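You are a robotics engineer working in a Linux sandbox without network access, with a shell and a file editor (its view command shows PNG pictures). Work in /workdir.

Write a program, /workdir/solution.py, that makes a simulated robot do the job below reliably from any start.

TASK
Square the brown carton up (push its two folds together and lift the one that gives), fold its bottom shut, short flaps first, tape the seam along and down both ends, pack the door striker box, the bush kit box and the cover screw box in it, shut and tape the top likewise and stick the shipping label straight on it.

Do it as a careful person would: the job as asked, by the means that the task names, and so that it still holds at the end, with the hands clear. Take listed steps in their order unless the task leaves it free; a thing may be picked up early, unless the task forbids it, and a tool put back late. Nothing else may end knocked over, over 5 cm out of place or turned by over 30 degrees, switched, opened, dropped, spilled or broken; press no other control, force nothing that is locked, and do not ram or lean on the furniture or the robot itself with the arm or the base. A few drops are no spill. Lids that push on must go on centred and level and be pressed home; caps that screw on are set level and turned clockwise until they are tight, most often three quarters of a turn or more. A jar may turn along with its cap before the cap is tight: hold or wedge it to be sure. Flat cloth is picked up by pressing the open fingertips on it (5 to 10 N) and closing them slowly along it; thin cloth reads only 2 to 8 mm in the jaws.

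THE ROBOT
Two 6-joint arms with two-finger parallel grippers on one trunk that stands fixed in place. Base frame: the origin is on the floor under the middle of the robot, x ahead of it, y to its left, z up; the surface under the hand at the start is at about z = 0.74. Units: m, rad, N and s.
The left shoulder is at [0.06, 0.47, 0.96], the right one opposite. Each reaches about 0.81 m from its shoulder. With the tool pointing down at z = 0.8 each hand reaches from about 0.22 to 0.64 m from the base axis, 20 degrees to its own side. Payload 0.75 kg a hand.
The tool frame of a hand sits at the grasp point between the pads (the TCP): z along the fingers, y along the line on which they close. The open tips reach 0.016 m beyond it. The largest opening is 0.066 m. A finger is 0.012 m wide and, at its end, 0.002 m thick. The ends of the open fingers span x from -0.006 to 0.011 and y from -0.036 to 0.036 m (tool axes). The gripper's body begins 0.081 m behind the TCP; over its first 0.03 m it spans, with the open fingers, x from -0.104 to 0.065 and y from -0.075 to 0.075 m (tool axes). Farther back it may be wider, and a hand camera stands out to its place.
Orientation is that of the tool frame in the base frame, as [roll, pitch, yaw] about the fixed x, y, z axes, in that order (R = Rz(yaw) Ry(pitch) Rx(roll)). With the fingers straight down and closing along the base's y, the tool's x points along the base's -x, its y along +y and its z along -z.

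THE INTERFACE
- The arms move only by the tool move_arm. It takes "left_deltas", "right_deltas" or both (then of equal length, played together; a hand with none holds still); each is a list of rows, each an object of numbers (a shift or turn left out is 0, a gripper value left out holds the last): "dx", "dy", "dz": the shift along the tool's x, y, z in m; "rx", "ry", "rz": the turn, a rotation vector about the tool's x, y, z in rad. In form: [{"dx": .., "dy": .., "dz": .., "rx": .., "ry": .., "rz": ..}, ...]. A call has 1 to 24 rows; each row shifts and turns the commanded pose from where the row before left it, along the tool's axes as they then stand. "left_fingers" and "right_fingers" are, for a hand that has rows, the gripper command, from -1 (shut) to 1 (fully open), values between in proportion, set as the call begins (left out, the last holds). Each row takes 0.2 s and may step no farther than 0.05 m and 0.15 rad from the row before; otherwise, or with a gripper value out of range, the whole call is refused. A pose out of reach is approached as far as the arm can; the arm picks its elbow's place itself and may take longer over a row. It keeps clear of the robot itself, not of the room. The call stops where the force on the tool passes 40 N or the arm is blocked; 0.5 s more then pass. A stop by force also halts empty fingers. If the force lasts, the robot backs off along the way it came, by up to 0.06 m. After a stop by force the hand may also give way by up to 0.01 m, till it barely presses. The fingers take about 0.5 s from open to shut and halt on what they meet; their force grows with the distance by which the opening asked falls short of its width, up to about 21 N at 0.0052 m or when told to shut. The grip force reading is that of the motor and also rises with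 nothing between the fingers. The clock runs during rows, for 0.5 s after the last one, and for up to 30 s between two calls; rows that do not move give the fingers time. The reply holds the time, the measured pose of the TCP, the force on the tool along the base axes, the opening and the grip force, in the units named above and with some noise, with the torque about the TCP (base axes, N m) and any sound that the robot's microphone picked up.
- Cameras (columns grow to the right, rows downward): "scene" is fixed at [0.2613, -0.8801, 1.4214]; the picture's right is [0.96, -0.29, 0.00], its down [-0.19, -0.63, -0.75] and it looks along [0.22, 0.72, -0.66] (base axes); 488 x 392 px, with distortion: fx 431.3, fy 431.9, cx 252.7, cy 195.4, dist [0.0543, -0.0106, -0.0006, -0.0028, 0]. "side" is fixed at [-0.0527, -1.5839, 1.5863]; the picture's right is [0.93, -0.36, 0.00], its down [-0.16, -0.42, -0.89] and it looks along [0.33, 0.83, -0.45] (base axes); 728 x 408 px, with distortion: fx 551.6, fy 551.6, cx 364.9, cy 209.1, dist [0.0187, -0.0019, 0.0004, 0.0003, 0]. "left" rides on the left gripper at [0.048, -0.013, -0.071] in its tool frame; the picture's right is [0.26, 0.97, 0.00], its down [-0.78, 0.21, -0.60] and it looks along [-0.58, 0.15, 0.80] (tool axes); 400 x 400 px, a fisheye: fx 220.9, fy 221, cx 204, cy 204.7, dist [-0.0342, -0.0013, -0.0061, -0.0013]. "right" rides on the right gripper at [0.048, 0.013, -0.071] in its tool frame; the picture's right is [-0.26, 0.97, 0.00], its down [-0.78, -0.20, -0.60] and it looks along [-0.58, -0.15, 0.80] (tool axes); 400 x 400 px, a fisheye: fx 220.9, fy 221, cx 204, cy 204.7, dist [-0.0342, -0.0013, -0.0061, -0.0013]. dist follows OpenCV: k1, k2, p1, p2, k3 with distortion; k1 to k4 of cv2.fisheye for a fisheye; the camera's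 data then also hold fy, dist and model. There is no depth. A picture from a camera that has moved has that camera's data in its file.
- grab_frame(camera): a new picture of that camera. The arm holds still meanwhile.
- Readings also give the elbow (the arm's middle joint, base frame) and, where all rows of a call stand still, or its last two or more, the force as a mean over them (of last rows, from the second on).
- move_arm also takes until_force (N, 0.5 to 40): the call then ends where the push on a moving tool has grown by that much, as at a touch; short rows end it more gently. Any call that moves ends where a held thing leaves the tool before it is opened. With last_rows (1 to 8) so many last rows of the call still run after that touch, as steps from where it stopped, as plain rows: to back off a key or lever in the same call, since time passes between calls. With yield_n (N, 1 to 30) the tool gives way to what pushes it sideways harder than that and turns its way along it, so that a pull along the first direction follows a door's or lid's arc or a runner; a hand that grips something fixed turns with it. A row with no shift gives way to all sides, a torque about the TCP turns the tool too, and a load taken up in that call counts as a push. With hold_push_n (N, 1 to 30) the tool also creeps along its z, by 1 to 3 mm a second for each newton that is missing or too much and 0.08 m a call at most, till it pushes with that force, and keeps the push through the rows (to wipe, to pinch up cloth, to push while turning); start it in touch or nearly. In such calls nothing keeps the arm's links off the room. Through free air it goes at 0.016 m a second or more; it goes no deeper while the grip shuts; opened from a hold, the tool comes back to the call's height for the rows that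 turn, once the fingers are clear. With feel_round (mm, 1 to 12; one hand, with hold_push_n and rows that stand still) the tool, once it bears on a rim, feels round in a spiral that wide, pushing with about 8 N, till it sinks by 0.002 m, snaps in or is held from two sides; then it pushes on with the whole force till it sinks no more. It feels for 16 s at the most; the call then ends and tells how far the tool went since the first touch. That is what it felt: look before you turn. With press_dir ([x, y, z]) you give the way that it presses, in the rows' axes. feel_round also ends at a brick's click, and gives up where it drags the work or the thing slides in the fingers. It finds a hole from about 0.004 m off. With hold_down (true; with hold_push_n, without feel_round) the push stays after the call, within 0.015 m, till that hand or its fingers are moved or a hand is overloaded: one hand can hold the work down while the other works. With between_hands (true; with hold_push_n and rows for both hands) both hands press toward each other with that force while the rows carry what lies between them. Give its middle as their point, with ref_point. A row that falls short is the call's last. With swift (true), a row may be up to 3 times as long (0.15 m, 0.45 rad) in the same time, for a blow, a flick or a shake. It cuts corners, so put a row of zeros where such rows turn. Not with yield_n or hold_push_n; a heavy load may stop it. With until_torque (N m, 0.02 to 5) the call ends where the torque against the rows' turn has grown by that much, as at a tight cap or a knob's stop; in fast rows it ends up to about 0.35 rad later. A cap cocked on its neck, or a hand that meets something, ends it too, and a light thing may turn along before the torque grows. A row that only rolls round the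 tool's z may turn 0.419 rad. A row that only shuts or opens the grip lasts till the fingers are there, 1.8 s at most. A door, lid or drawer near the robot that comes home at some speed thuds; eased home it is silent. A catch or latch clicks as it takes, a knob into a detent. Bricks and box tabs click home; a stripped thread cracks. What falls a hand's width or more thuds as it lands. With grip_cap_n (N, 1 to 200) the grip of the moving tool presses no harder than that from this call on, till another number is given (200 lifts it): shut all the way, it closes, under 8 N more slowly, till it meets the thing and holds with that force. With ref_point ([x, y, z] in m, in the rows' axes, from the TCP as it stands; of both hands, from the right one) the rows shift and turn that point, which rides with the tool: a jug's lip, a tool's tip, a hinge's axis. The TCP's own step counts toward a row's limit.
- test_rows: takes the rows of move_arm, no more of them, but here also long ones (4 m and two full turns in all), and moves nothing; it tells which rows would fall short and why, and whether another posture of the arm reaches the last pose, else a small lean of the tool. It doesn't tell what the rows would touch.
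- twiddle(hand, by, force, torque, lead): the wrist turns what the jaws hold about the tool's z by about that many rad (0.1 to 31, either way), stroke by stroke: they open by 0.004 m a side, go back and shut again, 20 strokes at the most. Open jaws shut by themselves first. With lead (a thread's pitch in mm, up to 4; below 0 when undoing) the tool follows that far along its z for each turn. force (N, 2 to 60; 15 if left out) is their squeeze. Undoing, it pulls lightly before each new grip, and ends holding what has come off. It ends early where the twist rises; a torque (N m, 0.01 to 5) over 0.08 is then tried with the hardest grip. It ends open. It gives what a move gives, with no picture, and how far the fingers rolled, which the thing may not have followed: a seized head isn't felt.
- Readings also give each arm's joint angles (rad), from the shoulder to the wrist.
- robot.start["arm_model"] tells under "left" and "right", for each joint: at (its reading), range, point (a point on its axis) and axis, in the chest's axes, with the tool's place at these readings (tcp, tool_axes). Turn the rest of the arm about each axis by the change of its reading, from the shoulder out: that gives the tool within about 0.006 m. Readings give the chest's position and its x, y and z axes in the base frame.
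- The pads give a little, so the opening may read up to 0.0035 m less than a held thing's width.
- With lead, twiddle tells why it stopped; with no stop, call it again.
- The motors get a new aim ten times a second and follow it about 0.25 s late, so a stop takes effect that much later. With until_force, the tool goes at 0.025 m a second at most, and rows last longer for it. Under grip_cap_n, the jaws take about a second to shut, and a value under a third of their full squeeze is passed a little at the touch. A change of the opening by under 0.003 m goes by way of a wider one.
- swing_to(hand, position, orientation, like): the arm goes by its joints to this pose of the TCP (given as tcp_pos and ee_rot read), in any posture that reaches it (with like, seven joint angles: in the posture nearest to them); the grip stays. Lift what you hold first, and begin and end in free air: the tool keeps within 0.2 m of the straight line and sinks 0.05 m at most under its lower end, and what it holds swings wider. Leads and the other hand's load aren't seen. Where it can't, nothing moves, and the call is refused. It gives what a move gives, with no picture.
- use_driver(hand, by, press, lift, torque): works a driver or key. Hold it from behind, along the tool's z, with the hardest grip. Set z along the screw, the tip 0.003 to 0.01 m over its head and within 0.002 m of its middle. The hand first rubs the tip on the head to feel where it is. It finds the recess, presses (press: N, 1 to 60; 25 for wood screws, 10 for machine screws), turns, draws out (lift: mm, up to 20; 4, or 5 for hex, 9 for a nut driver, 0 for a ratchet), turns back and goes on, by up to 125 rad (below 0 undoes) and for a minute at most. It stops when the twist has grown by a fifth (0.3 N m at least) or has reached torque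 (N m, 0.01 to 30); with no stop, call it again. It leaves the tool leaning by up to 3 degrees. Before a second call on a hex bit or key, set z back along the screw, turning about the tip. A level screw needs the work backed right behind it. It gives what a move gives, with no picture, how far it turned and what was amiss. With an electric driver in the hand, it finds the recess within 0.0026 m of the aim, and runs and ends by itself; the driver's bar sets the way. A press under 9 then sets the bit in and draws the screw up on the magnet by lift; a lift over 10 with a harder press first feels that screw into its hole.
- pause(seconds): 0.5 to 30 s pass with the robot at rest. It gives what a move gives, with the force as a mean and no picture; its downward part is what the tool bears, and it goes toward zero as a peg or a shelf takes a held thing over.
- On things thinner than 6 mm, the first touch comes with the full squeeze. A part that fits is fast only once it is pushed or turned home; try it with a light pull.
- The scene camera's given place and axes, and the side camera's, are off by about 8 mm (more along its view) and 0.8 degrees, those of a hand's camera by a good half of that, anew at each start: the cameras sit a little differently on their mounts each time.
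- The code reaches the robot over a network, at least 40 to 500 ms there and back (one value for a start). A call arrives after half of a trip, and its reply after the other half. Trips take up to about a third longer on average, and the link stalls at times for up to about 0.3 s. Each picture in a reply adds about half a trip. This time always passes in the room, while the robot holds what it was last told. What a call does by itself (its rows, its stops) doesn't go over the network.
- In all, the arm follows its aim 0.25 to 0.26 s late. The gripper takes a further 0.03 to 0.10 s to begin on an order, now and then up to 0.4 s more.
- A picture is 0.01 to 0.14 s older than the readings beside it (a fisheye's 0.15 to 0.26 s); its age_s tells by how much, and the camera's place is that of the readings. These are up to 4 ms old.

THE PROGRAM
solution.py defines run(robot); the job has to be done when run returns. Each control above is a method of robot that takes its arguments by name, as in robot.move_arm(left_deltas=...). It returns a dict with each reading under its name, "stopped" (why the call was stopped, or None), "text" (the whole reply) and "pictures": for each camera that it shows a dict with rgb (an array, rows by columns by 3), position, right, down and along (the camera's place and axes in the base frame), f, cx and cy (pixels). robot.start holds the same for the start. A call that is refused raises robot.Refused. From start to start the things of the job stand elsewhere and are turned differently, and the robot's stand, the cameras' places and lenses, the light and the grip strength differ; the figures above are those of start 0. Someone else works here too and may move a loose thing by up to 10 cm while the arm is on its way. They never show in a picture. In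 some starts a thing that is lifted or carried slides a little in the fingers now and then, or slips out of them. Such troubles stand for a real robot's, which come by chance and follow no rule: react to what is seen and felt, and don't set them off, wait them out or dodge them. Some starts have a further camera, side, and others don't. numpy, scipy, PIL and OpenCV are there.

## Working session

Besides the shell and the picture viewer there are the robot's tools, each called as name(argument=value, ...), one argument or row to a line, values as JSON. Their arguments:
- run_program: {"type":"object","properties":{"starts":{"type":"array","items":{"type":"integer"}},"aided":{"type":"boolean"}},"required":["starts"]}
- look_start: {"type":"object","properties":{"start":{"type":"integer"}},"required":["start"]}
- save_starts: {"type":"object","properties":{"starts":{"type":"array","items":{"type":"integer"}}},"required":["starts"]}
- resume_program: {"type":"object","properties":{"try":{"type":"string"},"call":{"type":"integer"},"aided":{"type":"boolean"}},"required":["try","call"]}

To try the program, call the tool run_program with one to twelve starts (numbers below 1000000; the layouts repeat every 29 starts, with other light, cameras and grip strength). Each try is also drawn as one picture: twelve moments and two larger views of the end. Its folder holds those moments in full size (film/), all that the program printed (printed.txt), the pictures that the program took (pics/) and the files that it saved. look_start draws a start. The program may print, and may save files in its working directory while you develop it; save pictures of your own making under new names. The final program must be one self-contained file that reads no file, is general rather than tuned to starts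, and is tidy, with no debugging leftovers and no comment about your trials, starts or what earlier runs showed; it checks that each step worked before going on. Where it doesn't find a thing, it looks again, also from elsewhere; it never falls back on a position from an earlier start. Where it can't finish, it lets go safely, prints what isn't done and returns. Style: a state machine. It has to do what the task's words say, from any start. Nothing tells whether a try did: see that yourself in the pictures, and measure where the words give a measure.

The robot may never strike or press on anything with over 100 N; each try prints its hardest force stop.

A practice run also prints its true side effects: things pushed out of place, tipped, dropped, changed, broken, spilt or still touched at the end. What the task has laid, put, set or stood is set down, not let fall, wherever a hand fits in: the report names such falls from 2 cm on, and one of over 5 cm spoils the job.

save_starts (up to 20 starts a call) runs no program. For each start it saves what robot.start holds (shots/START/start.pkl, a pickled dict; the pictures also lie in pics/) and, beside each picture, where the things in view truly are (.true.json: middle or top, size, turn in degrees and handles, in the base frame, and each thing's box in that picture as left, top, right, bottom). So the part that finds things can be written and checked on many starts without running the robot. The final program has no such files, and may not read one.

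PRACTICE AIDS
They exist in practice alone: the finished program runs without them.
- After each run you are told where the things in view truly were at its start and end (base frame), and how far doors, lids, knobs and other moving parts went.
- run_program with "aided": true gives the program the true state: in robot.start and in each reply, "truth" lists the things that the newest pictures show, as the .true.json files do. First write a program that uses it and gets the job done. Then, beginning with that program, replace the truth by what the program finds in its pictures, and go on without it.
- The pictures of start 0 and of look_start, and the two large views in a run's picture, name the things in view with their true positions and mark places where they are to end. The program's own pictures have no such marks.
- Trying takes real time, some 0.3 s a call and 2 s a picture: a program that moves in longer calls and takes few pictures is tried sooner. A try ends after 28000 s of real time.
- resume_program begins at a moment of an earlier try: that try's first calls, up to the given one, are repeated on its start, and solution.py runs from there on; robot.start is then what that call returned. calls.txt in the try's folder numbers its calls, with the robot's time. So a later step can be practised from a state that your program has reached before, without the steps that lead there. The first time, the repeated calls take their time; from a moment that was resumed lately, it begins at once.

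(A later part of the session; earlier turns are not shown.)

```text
truly, at the end (base frame, m): brown carton middle [0.446, -0.043, 0.792], turned -62.0 degrees; door striker box middle [0.423, -0.136, 0.768], turned -155.0 degrees; brown carton inside top [0.378, -0.079, 0.748], turned -62.0 degrees; bush kit box middle [0.38, -0.013, 0.765], turned -153.0 degrees; cover screw box middle [0.411, -0.069, 0.758], turned -152.0 degrees; shipping label middle [0.41, -0.057, 0.845], turned -154.0 degrees; brown carton right top flap middle [0.413, -0.147, 0.839], turned to 89.9 degrees (shut 90.0, open 0.0); brown carton back top flap middle [0.347, -0.102, 0.843], turned to 89.8 degrees (shut 90.0, open 0.0); brown carton right wall middle [0.432, -0.181, 0.792], turned to 87.8 degrees (shut 90.0, open 0.0); brown carton back wall middle [0.313, -0.12, 0.793], turned to 92.2 degrees (shut 90.0, open 0.0); red tape gun middle [0.433, -0.567, 0.769], turned 10.0 degrees
truly, parts that move: brown carton left wall turns from 90 (shut) to 0 (open) degrees: 2 at the start, 2 to 130.1 on the way, 87.8 at the end; brown carton left top flap turns from 90 (shut) to 0 (open) degrees: 0 at the start, 0 to 124.3 on the way, 89.9 at the end; brown carton front top flap turns from 90 (shut) to 0 (open) degrees: 0 at the start, -0.4 to 90.3 on the way, 90.2 at the end; brown carton left bottom flap turns from 90 (shut) to 0 (open) degrees: 0 at the start, 0 to 126.2 on the way, 89.7 at the end; brown carton front bottom flap turns from 90 (shut) to 0 (open) degrees: 0 at the start, 0 to 90.3 on the way, 89.9 at the end; brown carton back wall turns from 90 (shut) to 0 (open) degrees: 178 at the start, 49.9 to 178 on the way, 92.2 at the end; brown carton back top flap turns from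 90 (shut) to 0 (open) degrees: 0 at the start, -0.7 to 90.3 on the way, 89.8 at the end; brown carton back bottom flap turns from 90 (shut) to 0 (open) degrees: 0 at the start, -0.5 to 90.3 on the way, 89.9 at the end
make_room: the fingers missed the bush kit box
The job is done.

start 235: the program ran to its end; ended at 1130 s after 628 calls; force stops 0; side effects: none; picture: runs/119_start235/film.png
truly, at the start (base frame, m): brown carton middle [0.35, -0.184, 0.742], turned -99.0 degrees; door striker box middle [0.355, 0.272, 0.761], turned 19.0 degrees; brown carton inside top [0.306, -0.177, 0.818], turned -99.0 degrees; bush kit box middle [0.442, 0.129, 0.758], turned -56.0 degrees; cover screw box middle [0.325, 0.024, 0.755], turned -62.0 degrees; shipping label middle [0.552, 0.192, 0.815], turned -113.0 degrees; brown carton left bottom flap middle [0.272, -0.136, 0.748], turned to 0.0 degrees (shut 90.0, open 0.0); brown carton front bottom flap middle [0.262, -0.17, 0.742], turned to 0.0 degrees (shut 90.0, open 0.0); brown carton left wall middle [0.356, -0.15, 0.748], turned to 2.0 degrees (shut 90.0, open 0.0); brown carton left top flap middle [0.44, -0.164, 0.748], turned to 0.0 degrees (shut 90.0, open 0.0); label feeder middle [0.582, 0.179, 0.777], turned -113.0 degrees; brown carton front top flap middle [0.438, -0.199, 0.742], turned to 0.0 degrees (shut 90.0, open 0.0); brown carton back bottom flap middle [0.238, -0.318, 0.751], turned to 0.0 degrees (shut 90.0, open 0.0); brown carton back wall middle [0.326, -0.332, 0.751], turned to 178.0 degrees (shut 90.0, open 0.0); brown carton right bottom flap middle [0.236, -0.353, 0.744], turned to -0.0 degrees (shut 90.0, open 0.0); brown carton right wall middle [0.32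, -0.367, 0.744], turned to 2.0 degrees (shut 90.0, open 0.0)
truly, at the end (base frame, m): brown carton middle [0.434, -0.041, 0.792], turned -57.0 degrees; door striker box middle [0.417, -0.129, 0.768], turned -149.0 degrees; brown carton inside top [0.369, -0.082, 0.748], turned -57.0 degrees; bush kit box middle [0.363, -0.012, 0.765], turned 33.0 degrees; cover screw box middle [0.399, -0.064, 0.758], turned 33.0 degrees; shipping label middle [0.403, -0.06, 0.845], turned -149.0 degrees; red tape gun middle [0.44, -0.518, 0.769], turned 11.0 degrees
truly, parts that move: brown carton left bottom flap turns from 90 (shut) to 0 (open) degrees: 0 at the start, 0 to 127 on the way, 89.7 at the end; brown carton front bottom flap turns from 90 (shut) to 0 (open) degrees: 0 at the start, 0 to 90.3 on the way, 90 at the end; brown carton left wall turns from 90 (shut) to 0 (open) degrees: 2 at the start, 2 to 129.8 on the way, 88.1 at the end; brown carton left top flap turns from 90 (shut) to 0 (open) degrees: 0 at the start, 0 to 125.2 on the way, 90 at the end; brown carton front top flap turns from 90 (shut) to 0 (open) degrees: 0 at the start, -0.6 to 90.3 on the way, 90.3 at the end; brown carton back bottom flap turns from 90 (shut) to 0 (open) degrees: 0 at the start, 0 to 90.3 on the way, 90 at the end; brown carton back wall turns from 90 (shut) to 0 (open) degrees: 178 at the start, 50.2 to 178 on the way, 91.9 at the end; brown carton right bottom flap turns from 90 (shut) to 0 (open) degrees: -0 at the start, -0 to 127.3 on the way, 89.7 at the end
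The job is done.

start 236: the program ran to its end; ended at 1229 s after 605 calls; force stops 0; side effects: none; picture: runs/119_start236/film.png
truly, at the start (base frame, m): brown carton middle [0.381, -0.057, 0.742], turned -4.0 degrees; door striker box middle [0.364, 0.204, 0.761], turned -123.0 degrees; brown carton inside top [0.378, -0.102, 0.818], turned -4.0 degrees; bush kit box middle [0.53, 0.183, 0.758], turned 144.0 degrees; cover screw box middle [0.484, 0.34, 0.755], turned 58.0 degrees; shipping label middle [0.653, 0.192, 0.815], turned -103.0 degrees; brown carton left wall middle [0.346, -0.055, 0.748], turned to 2.0 degrees (shut 90.0, open 0.0); brown carton left bottom flap middle [0.34, -0.139, 0.748], turned to 0.0 degrees (shut 90.0, open 0.0); brown carton front bottom flap middle [0.375, -0.146, 0.742], turned to 0.0 degrees (shut 90.0, open 0.0); brown carton left top flap middle [0.352, 0.03, 0.748], turned to 0.0 degrees (shut 90.0, open 0.0); brown carton front top flap middle [0.387, 0.032, 0.742], turned to 0.0 degrees (shut 90.0, open 0.0); brown carton back wall middle [0.531, -0.067, 0.751], turned to 178.0 degrees (shut 90.0, open 0.0); brown carton back bottom flap middle [0.525, -0.156, 0.751], turned to 0.0 degrees (shut 90.0, open 0.0); brown carton back top flap middle [0.537, 0.021, 0.751], turned to 0.0 degrees (shut 90.0, open 0.0); brown carton right bottom flap middle [0.56, -0.155, 0.744], turned to -0.0 degrees (shut 90.0, open 0.0); brown carton right top flap middle [0.572, 0.015, 0.744], turned to -0.0 degrees (shut 90.0, open 0.0)
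truly, at the end (base frame, m): brown carton middle [0.433, -0.049, 0.792], turned -57.0 degrees; door striker box middle [0.411, -0.143, 0.768], turned 31.0 degrees; brown carton inside top [0.368, -0.091, 0.748], turned -57.0 degrees; bush kit box middle [0.36, -0.023, 0.765], turned -144.0 degrees; cover screw box middle [0.399, -0.076, 0.758], turned 35.0 degrees; shipping label middle [0.401, -0.069, 0.845], turned -149.0 degrees; brown carton right top flap middle [0.409, -0.155, 0.839], turned to 90.0 degrees (shut 90.0, open 0.0); brown carton back top flap middle [0.338, -0.116, 0.843], turned to 89.8 degrees (shut 90.0, open 0.0); brown carton back wall middle [0.306, -0.137, 0.792], turned to 91.6 degrees (shut 90.0, open 0.0); brown carton right wall middle [0.431, -0.187, 0.792], turned to 88.4 degrees (shut 90.0, open 0.0); red tape gun middle [0.492, -0.418, 0.769], turned 11.0 degrees; brown carton front top flap middle [0.401, -0.07, 0.843], turned to 90.3 degrees (shut 90.0, open 0.0)
truly, parts that move: brown carton left wall turns from 90 (shut) to 0 (open) degrees: 2 at the start, 2 to 128.8 on the way, 88.4 at the end; brown carton left bottom flap turns from 90 (shut) to 0 (open) degrees: 0 at the start, 0 to 125.9 on the way, 89.7 at the end; brown carton front bottom flap turns from 90 (shut) to 0 (open) degrees: 0 at the start, 0 to 90.3 on the way, 90 at the end; brown carton left top flap turns from 90 (shut) to 0 (open) degrees: 0 at the start, 0 to 123.4 on the way, 90 at the end; brown carton front top flap turns from 90 (shut) to 0 (open) degrees: 0 at the start, -0.8 to 90.3 on the way, 90.3 at the end; brown carton back wall turns from 90 (shut) to 0 (open) degrees: 178 at the start, 51.2 to 178 on the way, 91.6 at the end; brown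 carton back bottom flap turns from 90 (shut) to 0 (open) degrees: 0 at the start, 0 to 90.3 on the way, 90 at the end; brown carton back top flap turns from 90 (shut) to 0 (open) degrees: 0 at the start, -1 to 90.3 on the way, 89.8 at the end
The job is done.

start 237: the program ran to its end; ended at 1218 s after 693 calls; force stops 0; side effects: none; picture: runs/119_start237/film.png
truly, at the start (base frame, m): brown carton middle [0.409, -0.189, 0.742], turned -38.0 degrees; door striker box middle [0.411, 0.091, 0.761], turned 72.0 degrees; brown carton inside top [0.382, -0.224, 0.818], turned -38.0 degrees; bush kit box middle [0.529, -0.011, 0.758], turned 60.0 degrees; cover screw box middle [0.308, 0.203, 0.755], turned -159.0 degrees; shipping label middle [0.61, 0.164, 0.815], turned -61.0 degrees; brown carton left bottom flap middle [0.329, -0.234, 0.748], turned to 0.0 degrees (shut 90.0, open 0.0); brown carton left wall middle [0.382, -0.167, 0.748], turned to 2.0 degrees (shut 90.0, open 0.0); brown carton front bottom flap middle [0.355, -0.259, 0.742], turned to 0.0 degrees (shut 90.0, open 0.0); brown carton left top flap middle [0.434, -0.1, 0.748], turned to 0.0 degrees (shut 90.0, open 0.0); brown carton front top flap middle [0.464, -0.119, 0.742], turned to 0.0 degrees (shut 90.0, open 0.0); brown carton back bottom flap middle [0.473, -0.351, 0.751], turned to 0.0 degrees (shut 90.0, open 0.0); brown carton back wall middle [0.527, -0.281, 0.751], turned to 178.0 degrees (shut 90.0, open 0.0); brown carton back top flap middle [0.582, -0.211, 0.751], turned to 0.0 degrees (shut 90.0, open 0.0); brown carton right top flap middle [0.607, -0.236, 0.744], turned to -0.0 degrees (shut 90.0, open 0.0); label feeder middle [0.639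, 0.18, 0.777], turned -61.0 degrees
truly, at the end (base frame, m): brown carton middle [0.434, -0.047, 0.792], turned -57.0 degrees; door striker box middle [0.416, -0.144, 0.768], turned 34.0 degrees; brown carton inside top [0.37, -0.09, 0.748], turned -57.0 degrees; bush kit box middle [0.362, -0.026, 0.765], turned -146.0 degrees; cover screw box middle [0.396, -0.08, 0.758], turned 34.0 degrees; shipping label middle [0.403, -0.069, 0.845], turned -149.0 degrees
truly, parts that move: brown carton left bottom flap turns from 90 (shut) to 0 (open) degrees: 0 at the start, 0 to 127.2 on the way, 89.7 at the end; brown carton left wall turns from 90 (shut) to 0 (open) degrees: 2 at the start, 2 to 130.1 on the way, 88 at the end; brown carton front bottom flap turns from 90 (shut) to 0 (open) degrees: 0 at the start, 0 to 90.3 on the way, 90 at the end; brown carton left top flap turns from 90 (shut) to 0 (open) degrees: 0 at the start, 0 to 123.5 on the way, 89.9 at the end; brown carton front top flap turns from 90 (shut) to 0 (open) degrees: 0 at the start, -0.6 to 90.3 on the way, 90.2 at the end; brown carton back bottom flap turns from 90 (shut) to 0 (open) degrees: 0 at the start, 0 to 90.3 on the way, 90 at the end; brown carton back wall turns from 90 (shut) to 0 (open) degrees: 178 at the start, 49.9 to 178 on the way, 92 at the end; brown carton back top flap turns from 90 (shut) to 0 (open) degrees: 0 at the start, -1 to 90.3 on the way, 89.4 at the end
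make_room: the right arm was stopped on its way
lay_gun_down: a move was stopped: stopped in row 1 (right hand): the held thing left the tool; the commanded pose is now the measured one
right_gun: the right hand cannot follow its path at [ 0.514 -0.63   0.938]
The job is done.

start 238: the program ran to its end; ended at 1459 s after 788 calls; force stops 0; side effects: none; picture: runs/119_start238/film.png
truly, at the start (base frame, m): brown carton middle [0.44, -0.125, 0.742], turned -90.0 degrees; door striker box middle [0.448, 0.115, 0.761], turned -111.0 degrees; brown carton inside top [0.395, -0.125, 0.818], turned -90.0 degrees; bush kit box middle [0.497, 0.229, 0.758], turned 11.0 degrees; cover screw box middle [0.334, 0.223, 0.755], turned -104.0 degrees; shipping label middle [0.588, 0.13, 0.815], turned -90.0 degrees; brown carton left bottom flap middle [0.355, -0.09, 0.748], turned to 0.0 degrees (shut 90.0, open 0.0); brown carton front bottom flap middle [0.351, -0.125, 0.742], turned to 0.0 degrees (shut 90.0, open 0.0); brown carton left wall middle [0.44, -0.09, 0.748], turned to 2.0 degrees (shut 90.0, open 0.0); brown carton back bottom flap middle [0.351, -0.275, 0.751], turned to 0.0 degrees (shut 90.0, open 0.0); brown carton left top flap middle [0.525, -0.09, 0.748], turned to 0.0 degrees (shut 90.0, open 0.0); brown carton back wall middle [0.44, -0.275, 0.751], turned to 178.0 degrees (shut 90.0, open 0.0); brown carton front top flap middle [0.529, -0.125, 0.742], turned to 0.0 degrees (shut 90.0, open 0.0); brown carton right bottom flap middle [0.355, -0.31, 0.744], turned to -0.0 degrees (shut 90.0, open 0.0); brown carton right wall middle [0.44, -0.31, 0.744], turned to 2.0 degrees (shut 90.0, open 0.0); brown carton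 back top flap middle [0.529, -0.275, 0.751], turned to 0.0 degrees (shut 90.0, open 0.0)
truly, at the end (base frame, m): brown carton middle [0.311, -0.119, 0.792], turned 121.0 degrees; door striker box middle [0.331, -0.03, 0.768], turned -152.0 degrees; brown carton inside top [0.377, -0.079, 0.748], turned 121.0 degrees; bush kit box middle [0.382, -0.147, 0.765], turned -147.0 degrees; cover screw box middle [0.348, -0.095, 0.758], turned -149.0 degrees; shipping label middle [0.409, -0.058, 0.845], turned -151.0 degrees; brown carton left top flap middle [0.415, -0.142, 0.839], turned to 89.7 degrees (shut 90.0, open 0.0); brown carton front top flap middle [0.344, -0.099, 0.843], turned to 89.6 degrees (shut 90.0, open 0.0); brown carton left wall middle [0.435, -0.175, 0.792], turned to 90.0 degrees (shut 90.0, open 0.0); red tape gun middle [0.488, -0.515, 0.769], turned 10.0 degrees; brown carton back top flap middle [0.41, -0.059, 0.843], turned to 90.0 degrees (shut 90.0, open 0.0)
truly, parts that move: brown carton left bottom flap turns from 90 (shut) to 0 (open) degrees: 0 at the start, 0 to 126.8 on the way, 89.7 at the end; brown carton front bottom flap turns from 90 (shut) to 0 (open) degrees: 0 at the start, -1.5 to 90.3 on the way, 90 at the end; brown carton left wall turns from 90 (shut) to 0 (open) degrees: 2 at the start, 2 to 129.8 on the way, 90 at the end; brown carton back bottom flap turns from 90 (shut) to 0 (open) degrees: 0 at the start, -1.5 to 90.3 on the way, 90 at the end; brown carton left top flap turns from 90 (shut) to 0 (open) degrees: 0 at the start, 0 to 124.9 on the way, 89.7 at the end; brown carton back wall turns from 90 (shut) to 0 (open) degrees: 178 at the start, 50.2 to 178 on the way, 90 at the end; brown carton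 front top flap turns from 90 (shut) to 0 (open) degrees: 0 at the start, -0.8 to 90.1 on the way, 89.6 at the end; brown carton right bottom flap turns from 90 (shut) to 0 (open) degrees: -0 at the start, -0 to 126.5 on the way, 89.7 at the end
pack: the cover screw box cannot be gripped where it is
check_tape: the tape has a gap
The job is done.

start 239: the program ran to its end; ended at 1492 s after 837 calls; force stops 0; side effects: none; picture: runs/119_start239/film.png
truly, at the start (base frame, m): brown carton middle [0.511, -0.049, 0.742], turned -91.0 degrees; door striker box middle [0.326, 0.18, 0.761], turned 179.0 degrees; brown carton inside top [0.467, -0.049, 0.818], turned -91.0 degrees; bush kit box middle [0.449, 0.121, 0.758], turned 2.0 degrees; cover screw box middle [0.612, 0.145, 0.755], turned -165.0 degrees; shipping label middle [0.541, 0.253, 0.815], turned -77.0 degrees; brown carton front bottom flap middle [0.423, -0.048, 0.742], turned to 0.0 degrees (shut 90.0, open 0.0); brown carton back bottom flap middle [0.42, -0.198, 0.751], turned to 0.0 degrees (shut 90.0, open 0.0); brown carton left bottom flap middle [0.427, -0.013, 0.748], turned to 0.0 degrees (shut 90.0, open 0.0); brown carton right bottom flap middle [0.423, -0.233, 0.744], turned to -0.0 degrees (shut 90.0, open 0.0); brown carton back wall middle [0.509, -0.199, 0.751], turned to 178.0 degrees (shut 90.0, open 0.0); brown carton left wall middle [0.512, -0.014, 0.748], turned to 2.0 degrees (shut 90.0, open 0.0); brown carton right wall middle [0.508, -0.235, 0.744], turned to 2.0 degrees (shut 90.0, open 0.0); label feeder middle [0.573, 0.261, 0.777], turned -77.0 degrees; brown carton left top flap middle [0.597, -0.016, 0.748], turned to 0.0 degrees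 (shut 90.0, open 0.0); brown carton front top flap middle [0.6, -0.051, 0.742], turned to 0.0 degrees (shut 90.0, open 0.0)
truly, at the end (base frame, m): brown carton middle [0.3, -0.127, 0.792], turned 121.0 degrees; door striker box middle [0.327, -0.035, 0.768], turned 28.0 degrees; brown carton inside top [0.366, -0.088, 0.748], turned 121.0 degrees; bush kit box middle [0.372, -0.153, 0.765], turned -148.0 degrees; cover screw box middle [0.338, -0.103, 0.758], turned 31.0 degrees; shipping label middle [0.396, -0.066, 0.845], turned -151.0 degrees; brown carton left top flap middle [0.402, -0.151, 0.839], turned to 89.9 degrees (shut 90.0, open 0.0); brown carton front top flap middle [0.333, -0.108, 0.843], turned to 89.8 degrees (shut 90.0, open 0.0); brown carton left wall middle [0.423, -0.183, 0.792], turned to 88.5 degrees (shut 90.0, open 0.0); red tape gun middle [0.486, -0.416, 0.769], turned 10.0 degrees; brown carton back top flap middle [0.398, -0.065, 0.843], turned to 90.2 degrees (shut 90.0, open 0.0)
truly, parts that move: brown carton front bottom flap turns from 90 (shut) to 0 (open) degrees: 0 at the start, 0 to 90.3 on the way, 90 at the end; brown carton back bottom flap turns from 90 (shut) to 0 (open) degrees: 0 at the start, 0 to 90.3 on the way, 90 at the end; brown carton left bottom flap turns from 90 (shut) to 0 (open) degrees: 0 at the start, 0 to 126.7 on the way, 89.7 at the end; brown carton right bottom flap turns from 90 (shut) to 0 (open) degrees: -0 at the start, -0 to 126.8 on the way, 89.7 at the end; brown carton back wall turns from 90 (shut) to 0 (open) degrees: 178 at the start, 51.1 to 178 on the way, 91.5 at the end; brown carton left wall turns from 90 (shut) to 0 (open) degrees: 2 at the start, 2 to 128.9 on the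 way, 88.5 at the end; brown carton right wall turns from 90 (shut) to 0 (open) degrees: 2 at the start, 2 to 128.9 on the way, 88.5 at the end; brown carton left top flap turns from 90 (shut) to 0 (open) degrees: 0 at the start, 0 to 125.4 on the way, 89.9 at the end
pack: the bush kit box cannot be gripped where it is
check_tape: the tape has a gap
The job is done.

start 240: the program ran to its end; ended at 1135 s after 612 calls; force stops 0; side effects: none; picture: runs/119_start240/film.png
truly, at the start (base frame, m): brown carton middle [0.509, -0.057, 0.742], turned -77.0 degrees; door striker box middle [0.582, 0.35, 0.761], turned 81.0 degrees; brown carton inside top [0.466, -0.067, 0.818], turned -77.0 degrees; bush kit box middle [0.426, 0.19, 0.758], turned -130.0 degrees; cover screw box middle [0.318, 0.214, 0.755], turned -20.0 degrees; shipping label middle [0.635, 0.176, 0.815], turned -67.0 degrees; brown carton front bottom flap middle [0.423, -0.077, 0.742], turned to 0.0 degrees (shut 90.0, open 0.0); brown carton left bottom flap middle [0.418, -0.042, 0.748], turned to 0.0 degrees (shut 90.0, open 0.0); brown carton back bottom flap middle [0.457, -0.223, 0.751], turned to 0.0 degrees (shut 90.0, open 0.0); brown carton right bottom flap middle [0.468, -0.256, 0.744], turned to -0.0 degrees (shut 90.0, open 0.0); brown carton left wall middle [0.501, -0.023, 0.748], turned to 2.0 degrees (shut 90.0, open 0.0); brown carton back wall middle [0.543, -0.203, 0.751], turned to 178.0 degrees (shut 90.0, open 0.0); brown carton left top flap middle [0.584, -0.004, 0.748], turned to 0.0 degrees (shut 90.0, open 0.0); brown carton front top flap middle [0.596, -0.037, 0.742], turned to 0.0 degrees (shut 90.0, open 0.0); brown carton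 back top flap middle [0.63, -0.183, 0.751], turned to 0.0 degrees (shut 90.0, open 0.0); red tape gun middle [0.484, -0.416, 0.769], turned 10.0 degrees
truly, at the end (base frame, m): brown carton middle [0.439, -0.051, 0.792], turned -59.0 degrees; door striker box middle [0.416, -0.139, 0.768], turned -148.0 degrees; brown carton inside top [0.373, -0.091, 0.748], turned -59.0 degrees; bush kit box middle [0.364, -0.022, 0.765], turned -148.0 degrees; cover screw box middle [0.392, -0.078, 0.758], turned 31.0 degrees; shipping label middle [0.407, -0.071, 0.845], turned -150.0 degrees; brown carton right top flap middle [0.412, -0.155, 0.839], turned to 90.0 degrees (shut 90.0, open 0.0); brown carton back top flap middle [0.342, -0.113, 0.843], turned to 89.8 degrees (shut 90.0, open 0.0); brown carton back wall middle [0.309, -0.133, 0.792], turned to 91.1 degrees (shut 90.0, open 0.0); brown carton right wall middle [0.432, -0.188, 0.792], turned to 88.9 degrees (shut 90.0, open 0.0); red tape gun middle [0.489, -0.415, 0.769], turned 12.0 degrees; brown carton front top flap middle [0.406, -0.071, 0.843], turned to 90.3 degrees (shut 90.0, open 0.0)
truly, parts that move: brown carton front bottom flap turns from 90 (shut) to 0 (open) degrees: 0 at the start, 0 to 90.3 on the way, 90 at the end; brown carton left bottom flap turns from 90 (shut) to 0 (open) degrees: 0 at the start, 0 to 126.7 on the way, 89.7 at the end; brown carton back bottom flap turns from 90 (shut) to 0 (open) degrees: 0 at the start, 0 to 90.3 on the way, 90 at the end; brown carton right bottom flap turns from 90 (shut) to 0 (open) degrees: -0 at the start, -0 to 126.9 on the way, 89.7 at the end; brown carton left wall turns from 90 (shut) to 0 (open) degrees: 2 at the start, 2 to 128.5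 on the way, 88.9 at the end; brown carton back wall turns from 90 (shut) to 0 (open) degrees: 178 at the start, 51.5 to 178 on the way, 91.1 at the end; brown carton left top flap turns from 90 (shut) to 0 (open) degrees: 0 at the start, 0 to 123.7 on the way, 90 at the end; brown carton front top flap turns from 90 (shut) to 0 (open) degrees: 0 at the start, -0.4 to 90.3 on the way, 90.3 at the end
The job is done.

start 241: the program ran to its end; ended at 1144 s after 612 calls; force stops 0; side effects: none; picture: runs/119_start241/film.png
truly, at the start (base frame, m): brown carton middle [0.402, -0.14, 0.742], turned -85.0 degrees; door striker box middle [0.343, 0.218, 0.761], turned 108.0 degrees; brown carton inside top [0.358, -0.144, 0.818], turned -85.0 degrees; bush kit box middle [0.407, 0.068, 0.758], turned 161.0 degrees; cover screw box middle [0.487, 0.19, 0.755], turned -140.0 degrees; shipping label middle [0.575, 0.057, 0.815], turned -123.0 degrees; brown carton back bottom flap middle [0.327, -0.297, 0.751], turned to 0.0 degrees (shut 90.0, open 0.0); brown carton back wall middle [0.416, -0.29, 0.751], turned to 178.0 degrees (shut 90.0, open 0.0); brown carton front bottom flap middle [0.314, -0.148, 0.742], turned to 0.0 degrees (shut 90.0, open 0.0); brown carton left bottom flap middle [0.315, -0.113, 0.748], turned to 0.0 degrees (shut 90.0, open 0.0); brown carton left wall middle [0.399, -0.105, 0.748], turned to 2.0 degrees (shut 90.0, open 0.0); brown carton right bottom flap middle [0.334, -0.332, 0.744], turned to -0.0 degrees (shut 90.0, open 0.0); brown carton right wall middle [0.419, -0.325, 0.744], turned to 2.0 degrees (shut 90.0, open 0.0); brown carton back top flap middle [0.504, -0.282, 0.751], turned to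 0.0 degrees (shut 90.0, open 0.0); brown carton front top flap middle [0.491, -0.132, 0.742], turned to 0.0 degrees (shut 90.0, open 0.0); brown carton left top flap middle [0.484, -0.098, 0.748], turned to 0.0 degrees (shut 90.0, open 0.0)
truly, at the end (base frame, m): brown carton middle [0.44, -0.054, 0.792], turned -58.0 degrees; door striker box middle [0.418, -0.145, 0.768], turned -147.0 degrees; brown carton inside top [0.375, -0.094, 0.748], turned -58.0 degrees; bush kit box middle [0.37, -0.023, 0.765], turned -149.0 degrees; cover screw box middle [0.4, -0.074, 0.758], turned 32.0 degrees; shipping label middle [0.408, -0.073, 0.845], turned -148.0 degrees; red tape gun middle [0.484, -0.515, 0.769], turned 11.0 degrees; brown carton right top flap middle [0.414, -0.157, 0.839], turned to 90.0 degrees (shut 90.0, open 0.0); brown carton back top flap middle [0.342, -0.114, 0.843], turned to 89.8 degrees (shut 90.0, open 0.0)
truly, parts that move: brown carton back bottom flap turns from 90 (shut) to 0 (open) degrees: 0 at the start, 0 to 90.3 on the way, 90 at the end; brown carton back wall turns from 90 (shut) to 0 (open) degrees: 178 at the start, 50 to 178 on the way, 90 at the end; brown carton front bottom flap turns from 90 (shut) to 0 (open) degrees: 0 at the start, -1 to 90.3 on the way, 90 at the end; brown carton left bottom flap turns from 90 (shut) to 0 (open) degrees: 0 at the start, 0 to 126.6 on the way, 89.7 at the end; brown carton left wall turns from 90 (shut) to 0 (open) degrees: 2 at the start, 2 to 130 on the way, 90 at the end; brown carton right bottom flap turns from 90 (shut) to 0 (open) degrees: -0 at the start, -0 to 126.8 on the way, 89.7 at the end; brown carton right wall turns from 90 (shut) to 0 (open) degrees: 2 at the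 start, 2 to 130 on the way, 90 at the end; brown carton back top flap turns from 90 (shut) to 0 (open) degrees: 0 at the start, -1 to 90.3 on the way, 89.8 at the end
The job is done.

start 242: the program ran to its end; ended at 1280 s after 743 calls; force stops 0; side effects: none; picture: runs/119_start242/film.png
truly, at the start (base frame, m): brown carton middle [0.377, -0.143, 0.742], turned -95.0 degrees; door striker box middle [0.345, 0.22, 0.761], turned -132.0 degrees; brown carton inside top [0.333, -0.139, 0.818], turned -95.0 degrees; bush kit box middle [0.414, 0.053, 0.758], turned 33.0 degrees; cover screw box middle [0.561, 0.041, 0.755], turned -4.0 degrees; shipping label middle [0.648, 0.117, 0.815], turned -89.0 degrees; brown carton back wall middle [0.365, -0.292, 0.751], turned to 178.0 degrees (shut 90.0, open 0.0); brown carton back bottom flap middle [0.276, -0.285, 0.751], turned to 0.0 degrees (shut 90.0, open 0.0); brown carton right wall middle [0.362, -0.328, 0.744], turned to 2.0 degrees (shut 90.0, open 0.0); brown carton left bottom flap middle [0.295, -0.101, 0.748], turned to 0.0 degrees (shut 90.0, open 0.0); brown carton back top flap middle [0.453, -0.3, 0.751], turned to 0.0 degrees (shut 90.0, open 0.0); brown carton left wall middle [0.38, -0.108, 0.748], turned to 2.0 degrees (shut 90.0, open 0.0); brown carton front bottom flap middle [0.289, -0.136, 0.742], turned to 0.0 degrees (shut 90.0, open 0.0); brown carton right bottom flap middle [0.277, -0.32, 0.744], turned to -0.0 degrees (shut 90.0, open 0.0); brown carton front top flap middle [0.466, -0.15, 0.742], turned to 0.0 degrees (shut 90.0, open 0.0); brown carton right top flap middle [0.447, -0.335, 0.744], turned to -0.0 degrees (shut 90.0, open 0.0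)
truly, at the end (base frame, m): brown carton middle [0.302, -0.133, 0.792], turned 120.0 degrees; door striker box middle [0.331, -0.038, 0.768], turned -153.0 degrees; brown carton inside top [0.369, -0.095, 0.748], turned 120.0 degrees; bush kit box middle [0.374, -0.159, 0.765], turned -150.0 degrees; cover screw box middle [0.339, -0.106, 0.758], turned -151.0 degrees; shipping label middle [0.4, -0.069, 0.845], turned -152.0 degrees
truly, parts that move: brown carton back wall turns from 90 (shut) to 0 (open) degrees: 178 at the start, 51.1 to 178 on the way, 92.2 at the end; brown carton back bottom flap turns from 90 (shut) to 0 (open) degrees: 0 at the start, 0 to 90.3 on the way, 90 at the end; brown carton right wall turns from 90 (shut) to 0 (open) degrees: 2 at the start, 2 to 128.9 on the way, 87.8 at the end; brown carton left bottom flap turns from 90 (shut) to 0 (open) degrees: 0 at the start, 0 to 124.7 on the way, 89.7 at the end; brown carton back top flap turns from 90 (shut) to 0 (open) degrees: 0 at the start, -0.5 to 90.3 on the way, 90.2 at the end; brown carton left wall turns from 90 (shut) to 0 (open) degrees: 2 at the start, 2 to 128.9 on the way, 87.8 at the end; brown carton front bottom flap turns from 90 (shut) to 0 (open) degrees: 0 at the start, -0.5 to 90.3 on the way, 90 at the end; brown carton right bottom flap turns from 90 (shut) to 0 (open) degrees: -0 at the start, -0 to 127.5 on the way, 89.7 at the end
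check_tape: the tape has a gap
The job is done.
```

```bash
cd /workdir && cmp solution.py old/final_117.py && echo same && ls runs | grep '^119_' && ./chk.py 119 first && cp v/c.png v/c_first.png && ./chk.py 119 last && cp v/c.png v/c_last.png && ls -la v/c_first.png v/c_last.png
```

```text
same
119_start231
119_start232
119_start233
119_start234
119_start235
119_start236
119_start237
119_start238
119_start239
119_start240
119_start241
119_start242
-rw-r--r-- 1 agent agent 2040851 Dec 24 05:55 v/c_first.png
-rw-r--r-- 1 agent agent 1989013 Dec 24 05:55 v/c_last.png
```

```bash
cd /workdir && cat endv.py && cat chk.py
```

```text
#!/usr/bin/env python3
# endv.py RUN starts... -> v/e.png : last film frame crop + last left/right pics
import sys,glob
from PIL import Image, ImageDraw
run=sys.argv[1]; S=sys.argv[2:]
H=300; rows=[]
for s in S:
    d=f'runs/{run}_start{s}'
    f=sorted(glob.glob(d+'/film/*.png'))[-1]
    a=Image.open(f).convert('RGB'); w,h=a.size
    a=a.crop((int(w*.15),int(h*.33),int(w*.62),int(h*.85))); a=a.resize((a.width*H//a.height,H),Image.LANCZOS)
    ImageDraw.Draw(a).text((3,3),s,fill=(255,255,0))
    r=[a]
    for c in('left','right'):
        p=sorted(glob.glob(d+f'/pics/*_{c}.png'))[-1]
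        r.append(Image.open(p).convert('RGB').resize((H,H),Image.LANCZOS))
    rows.append(r)
W=sum(i.width for i in rows[0]); n=(len(rows)+1)//2
M=Image.new('RGB',(2*W+10,H*n))
for k,r in enumerate(rows):
    x=(k%2)*(W+10)
    for i in r: M.paste(i,(x,(k//2)*H)); x+=i.width
M.save('v/e.png')
#!/usr/bin/env python3
# chk.py RUN which(first|last|all) starts... -> v/c.png : the two end views of tape checks in a final run
import sys,glob,os
from PIL import Image, ImageDraw
run,which=sys.argv[1:3]; S=sys.argv[3:] or sorted(d.split('start')[1] for d in glob.glob(f'runs/{run}_start*'))
T=[]
for s in S:
    P=sorted(glob.glob(f'runs/{run}_start{s}/pics/*.png'),key=lambda p:int(os.path.basename(p).split('_')[0])); c=[os.path.basename(p).split('_')[1][0:2] for p in P]
    found=[]; k=0
    while k<len(P):
        if c[k:k+6]==['sc']+['ri']*5 and k>30:
            j=k+6
            while j<len(P) and c[j:j+3]!=['sc','le','ri']: j+=1
            while j<len(P) and c[j+3:j+4]==['sc']: j+=3
            if j+2<len(P): found.append((P[j+1],P[j+2]))
            k=j
        k+=1
    if which=='first': found=found[:1]
    if which=='last': found=found[-1:]
    for a,b in found:
        t=Image.new('RGB',(600,250))
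        for n,p in enumerate((a,b)): t.paste(Image.open(p).convert('RGB').crop((80,0,320,200)).resize((300,250),Image.LANCZOS),(300*n,0))
        ImageDraw.Draw(t).text((3,3),s+' '+os.path.basename(a)[:3],fill=(255,255,0)); T.append(t)
M=Image.new('RGB',(3*605,253*((len(T)+2)//3)))
for k,t in enumerate(T): M.paste(t,(605*(k%3),253*(k//3)))
M.save('v/c.png')
```

View /workdir/v/c_first.png

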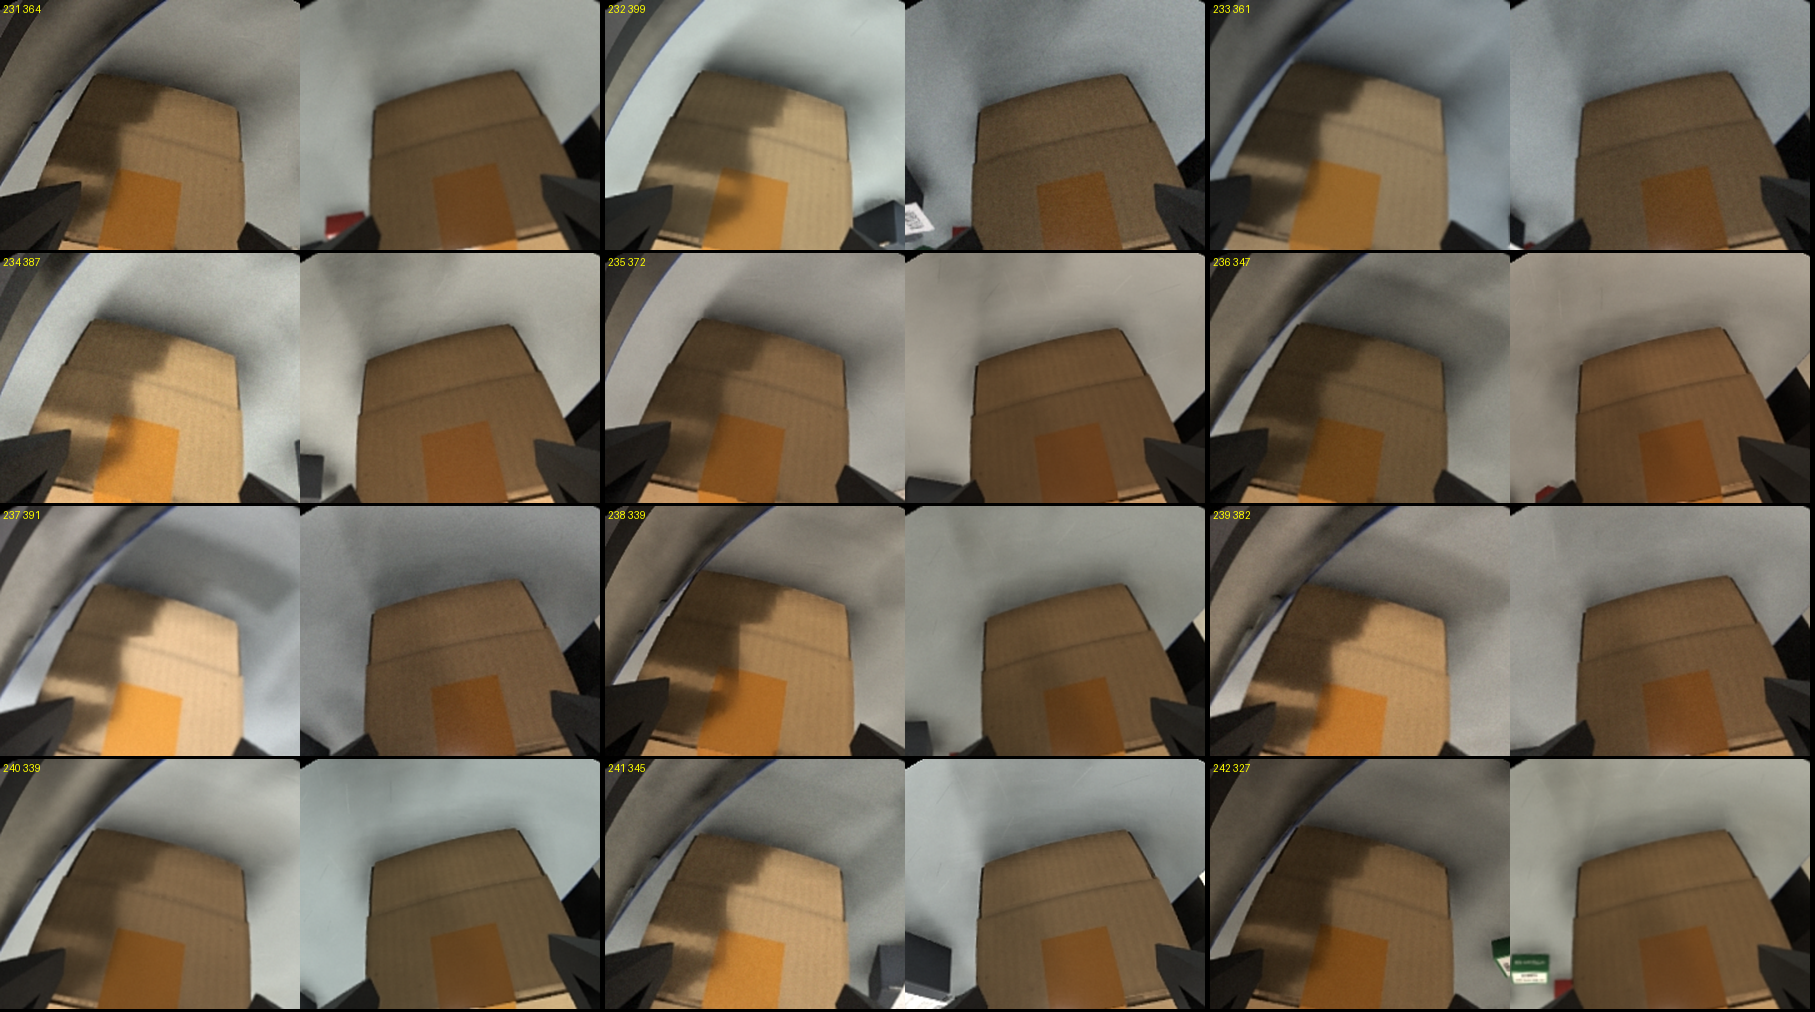

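View /workdir/v/c_last.png

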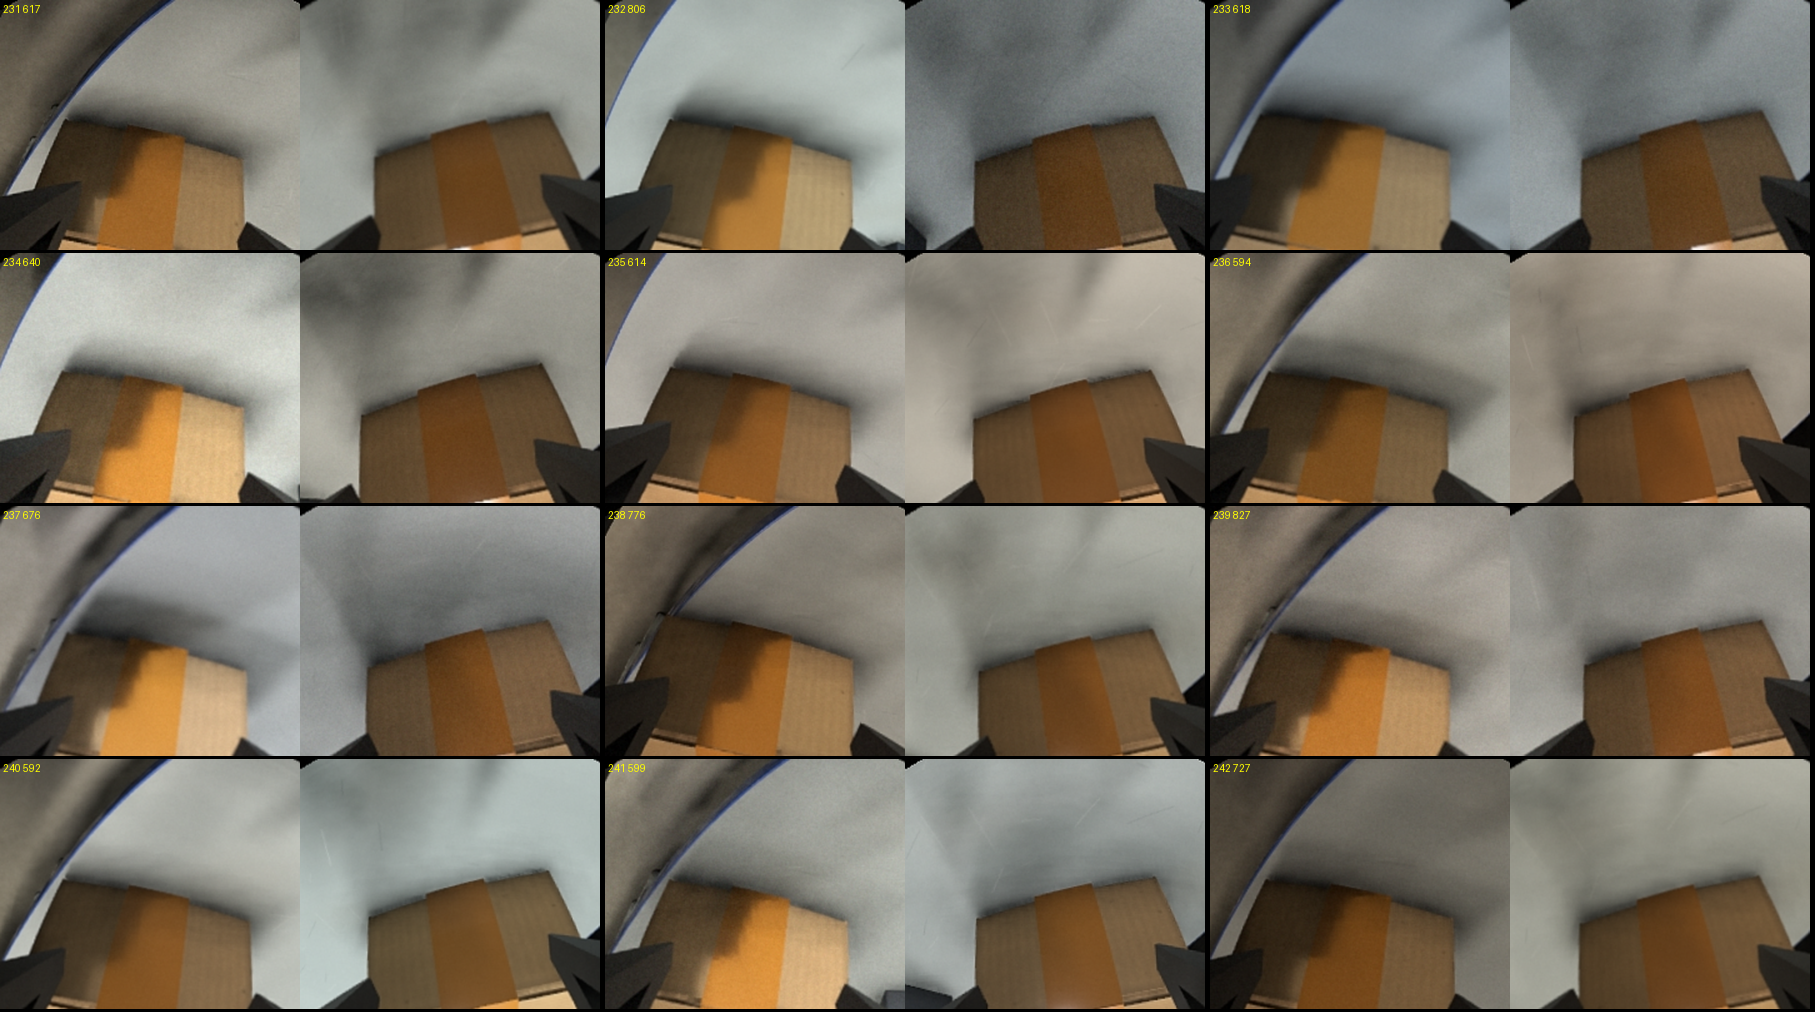

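```bash
cd /workdir && ./endv.py 119 231 232 233 234 235 236 && cp v/e.png v/e1.png && ./endv.py 119 237 238 239 240 241 242 && cp v/e.png v/e2.png
```

```text
(no output)
```

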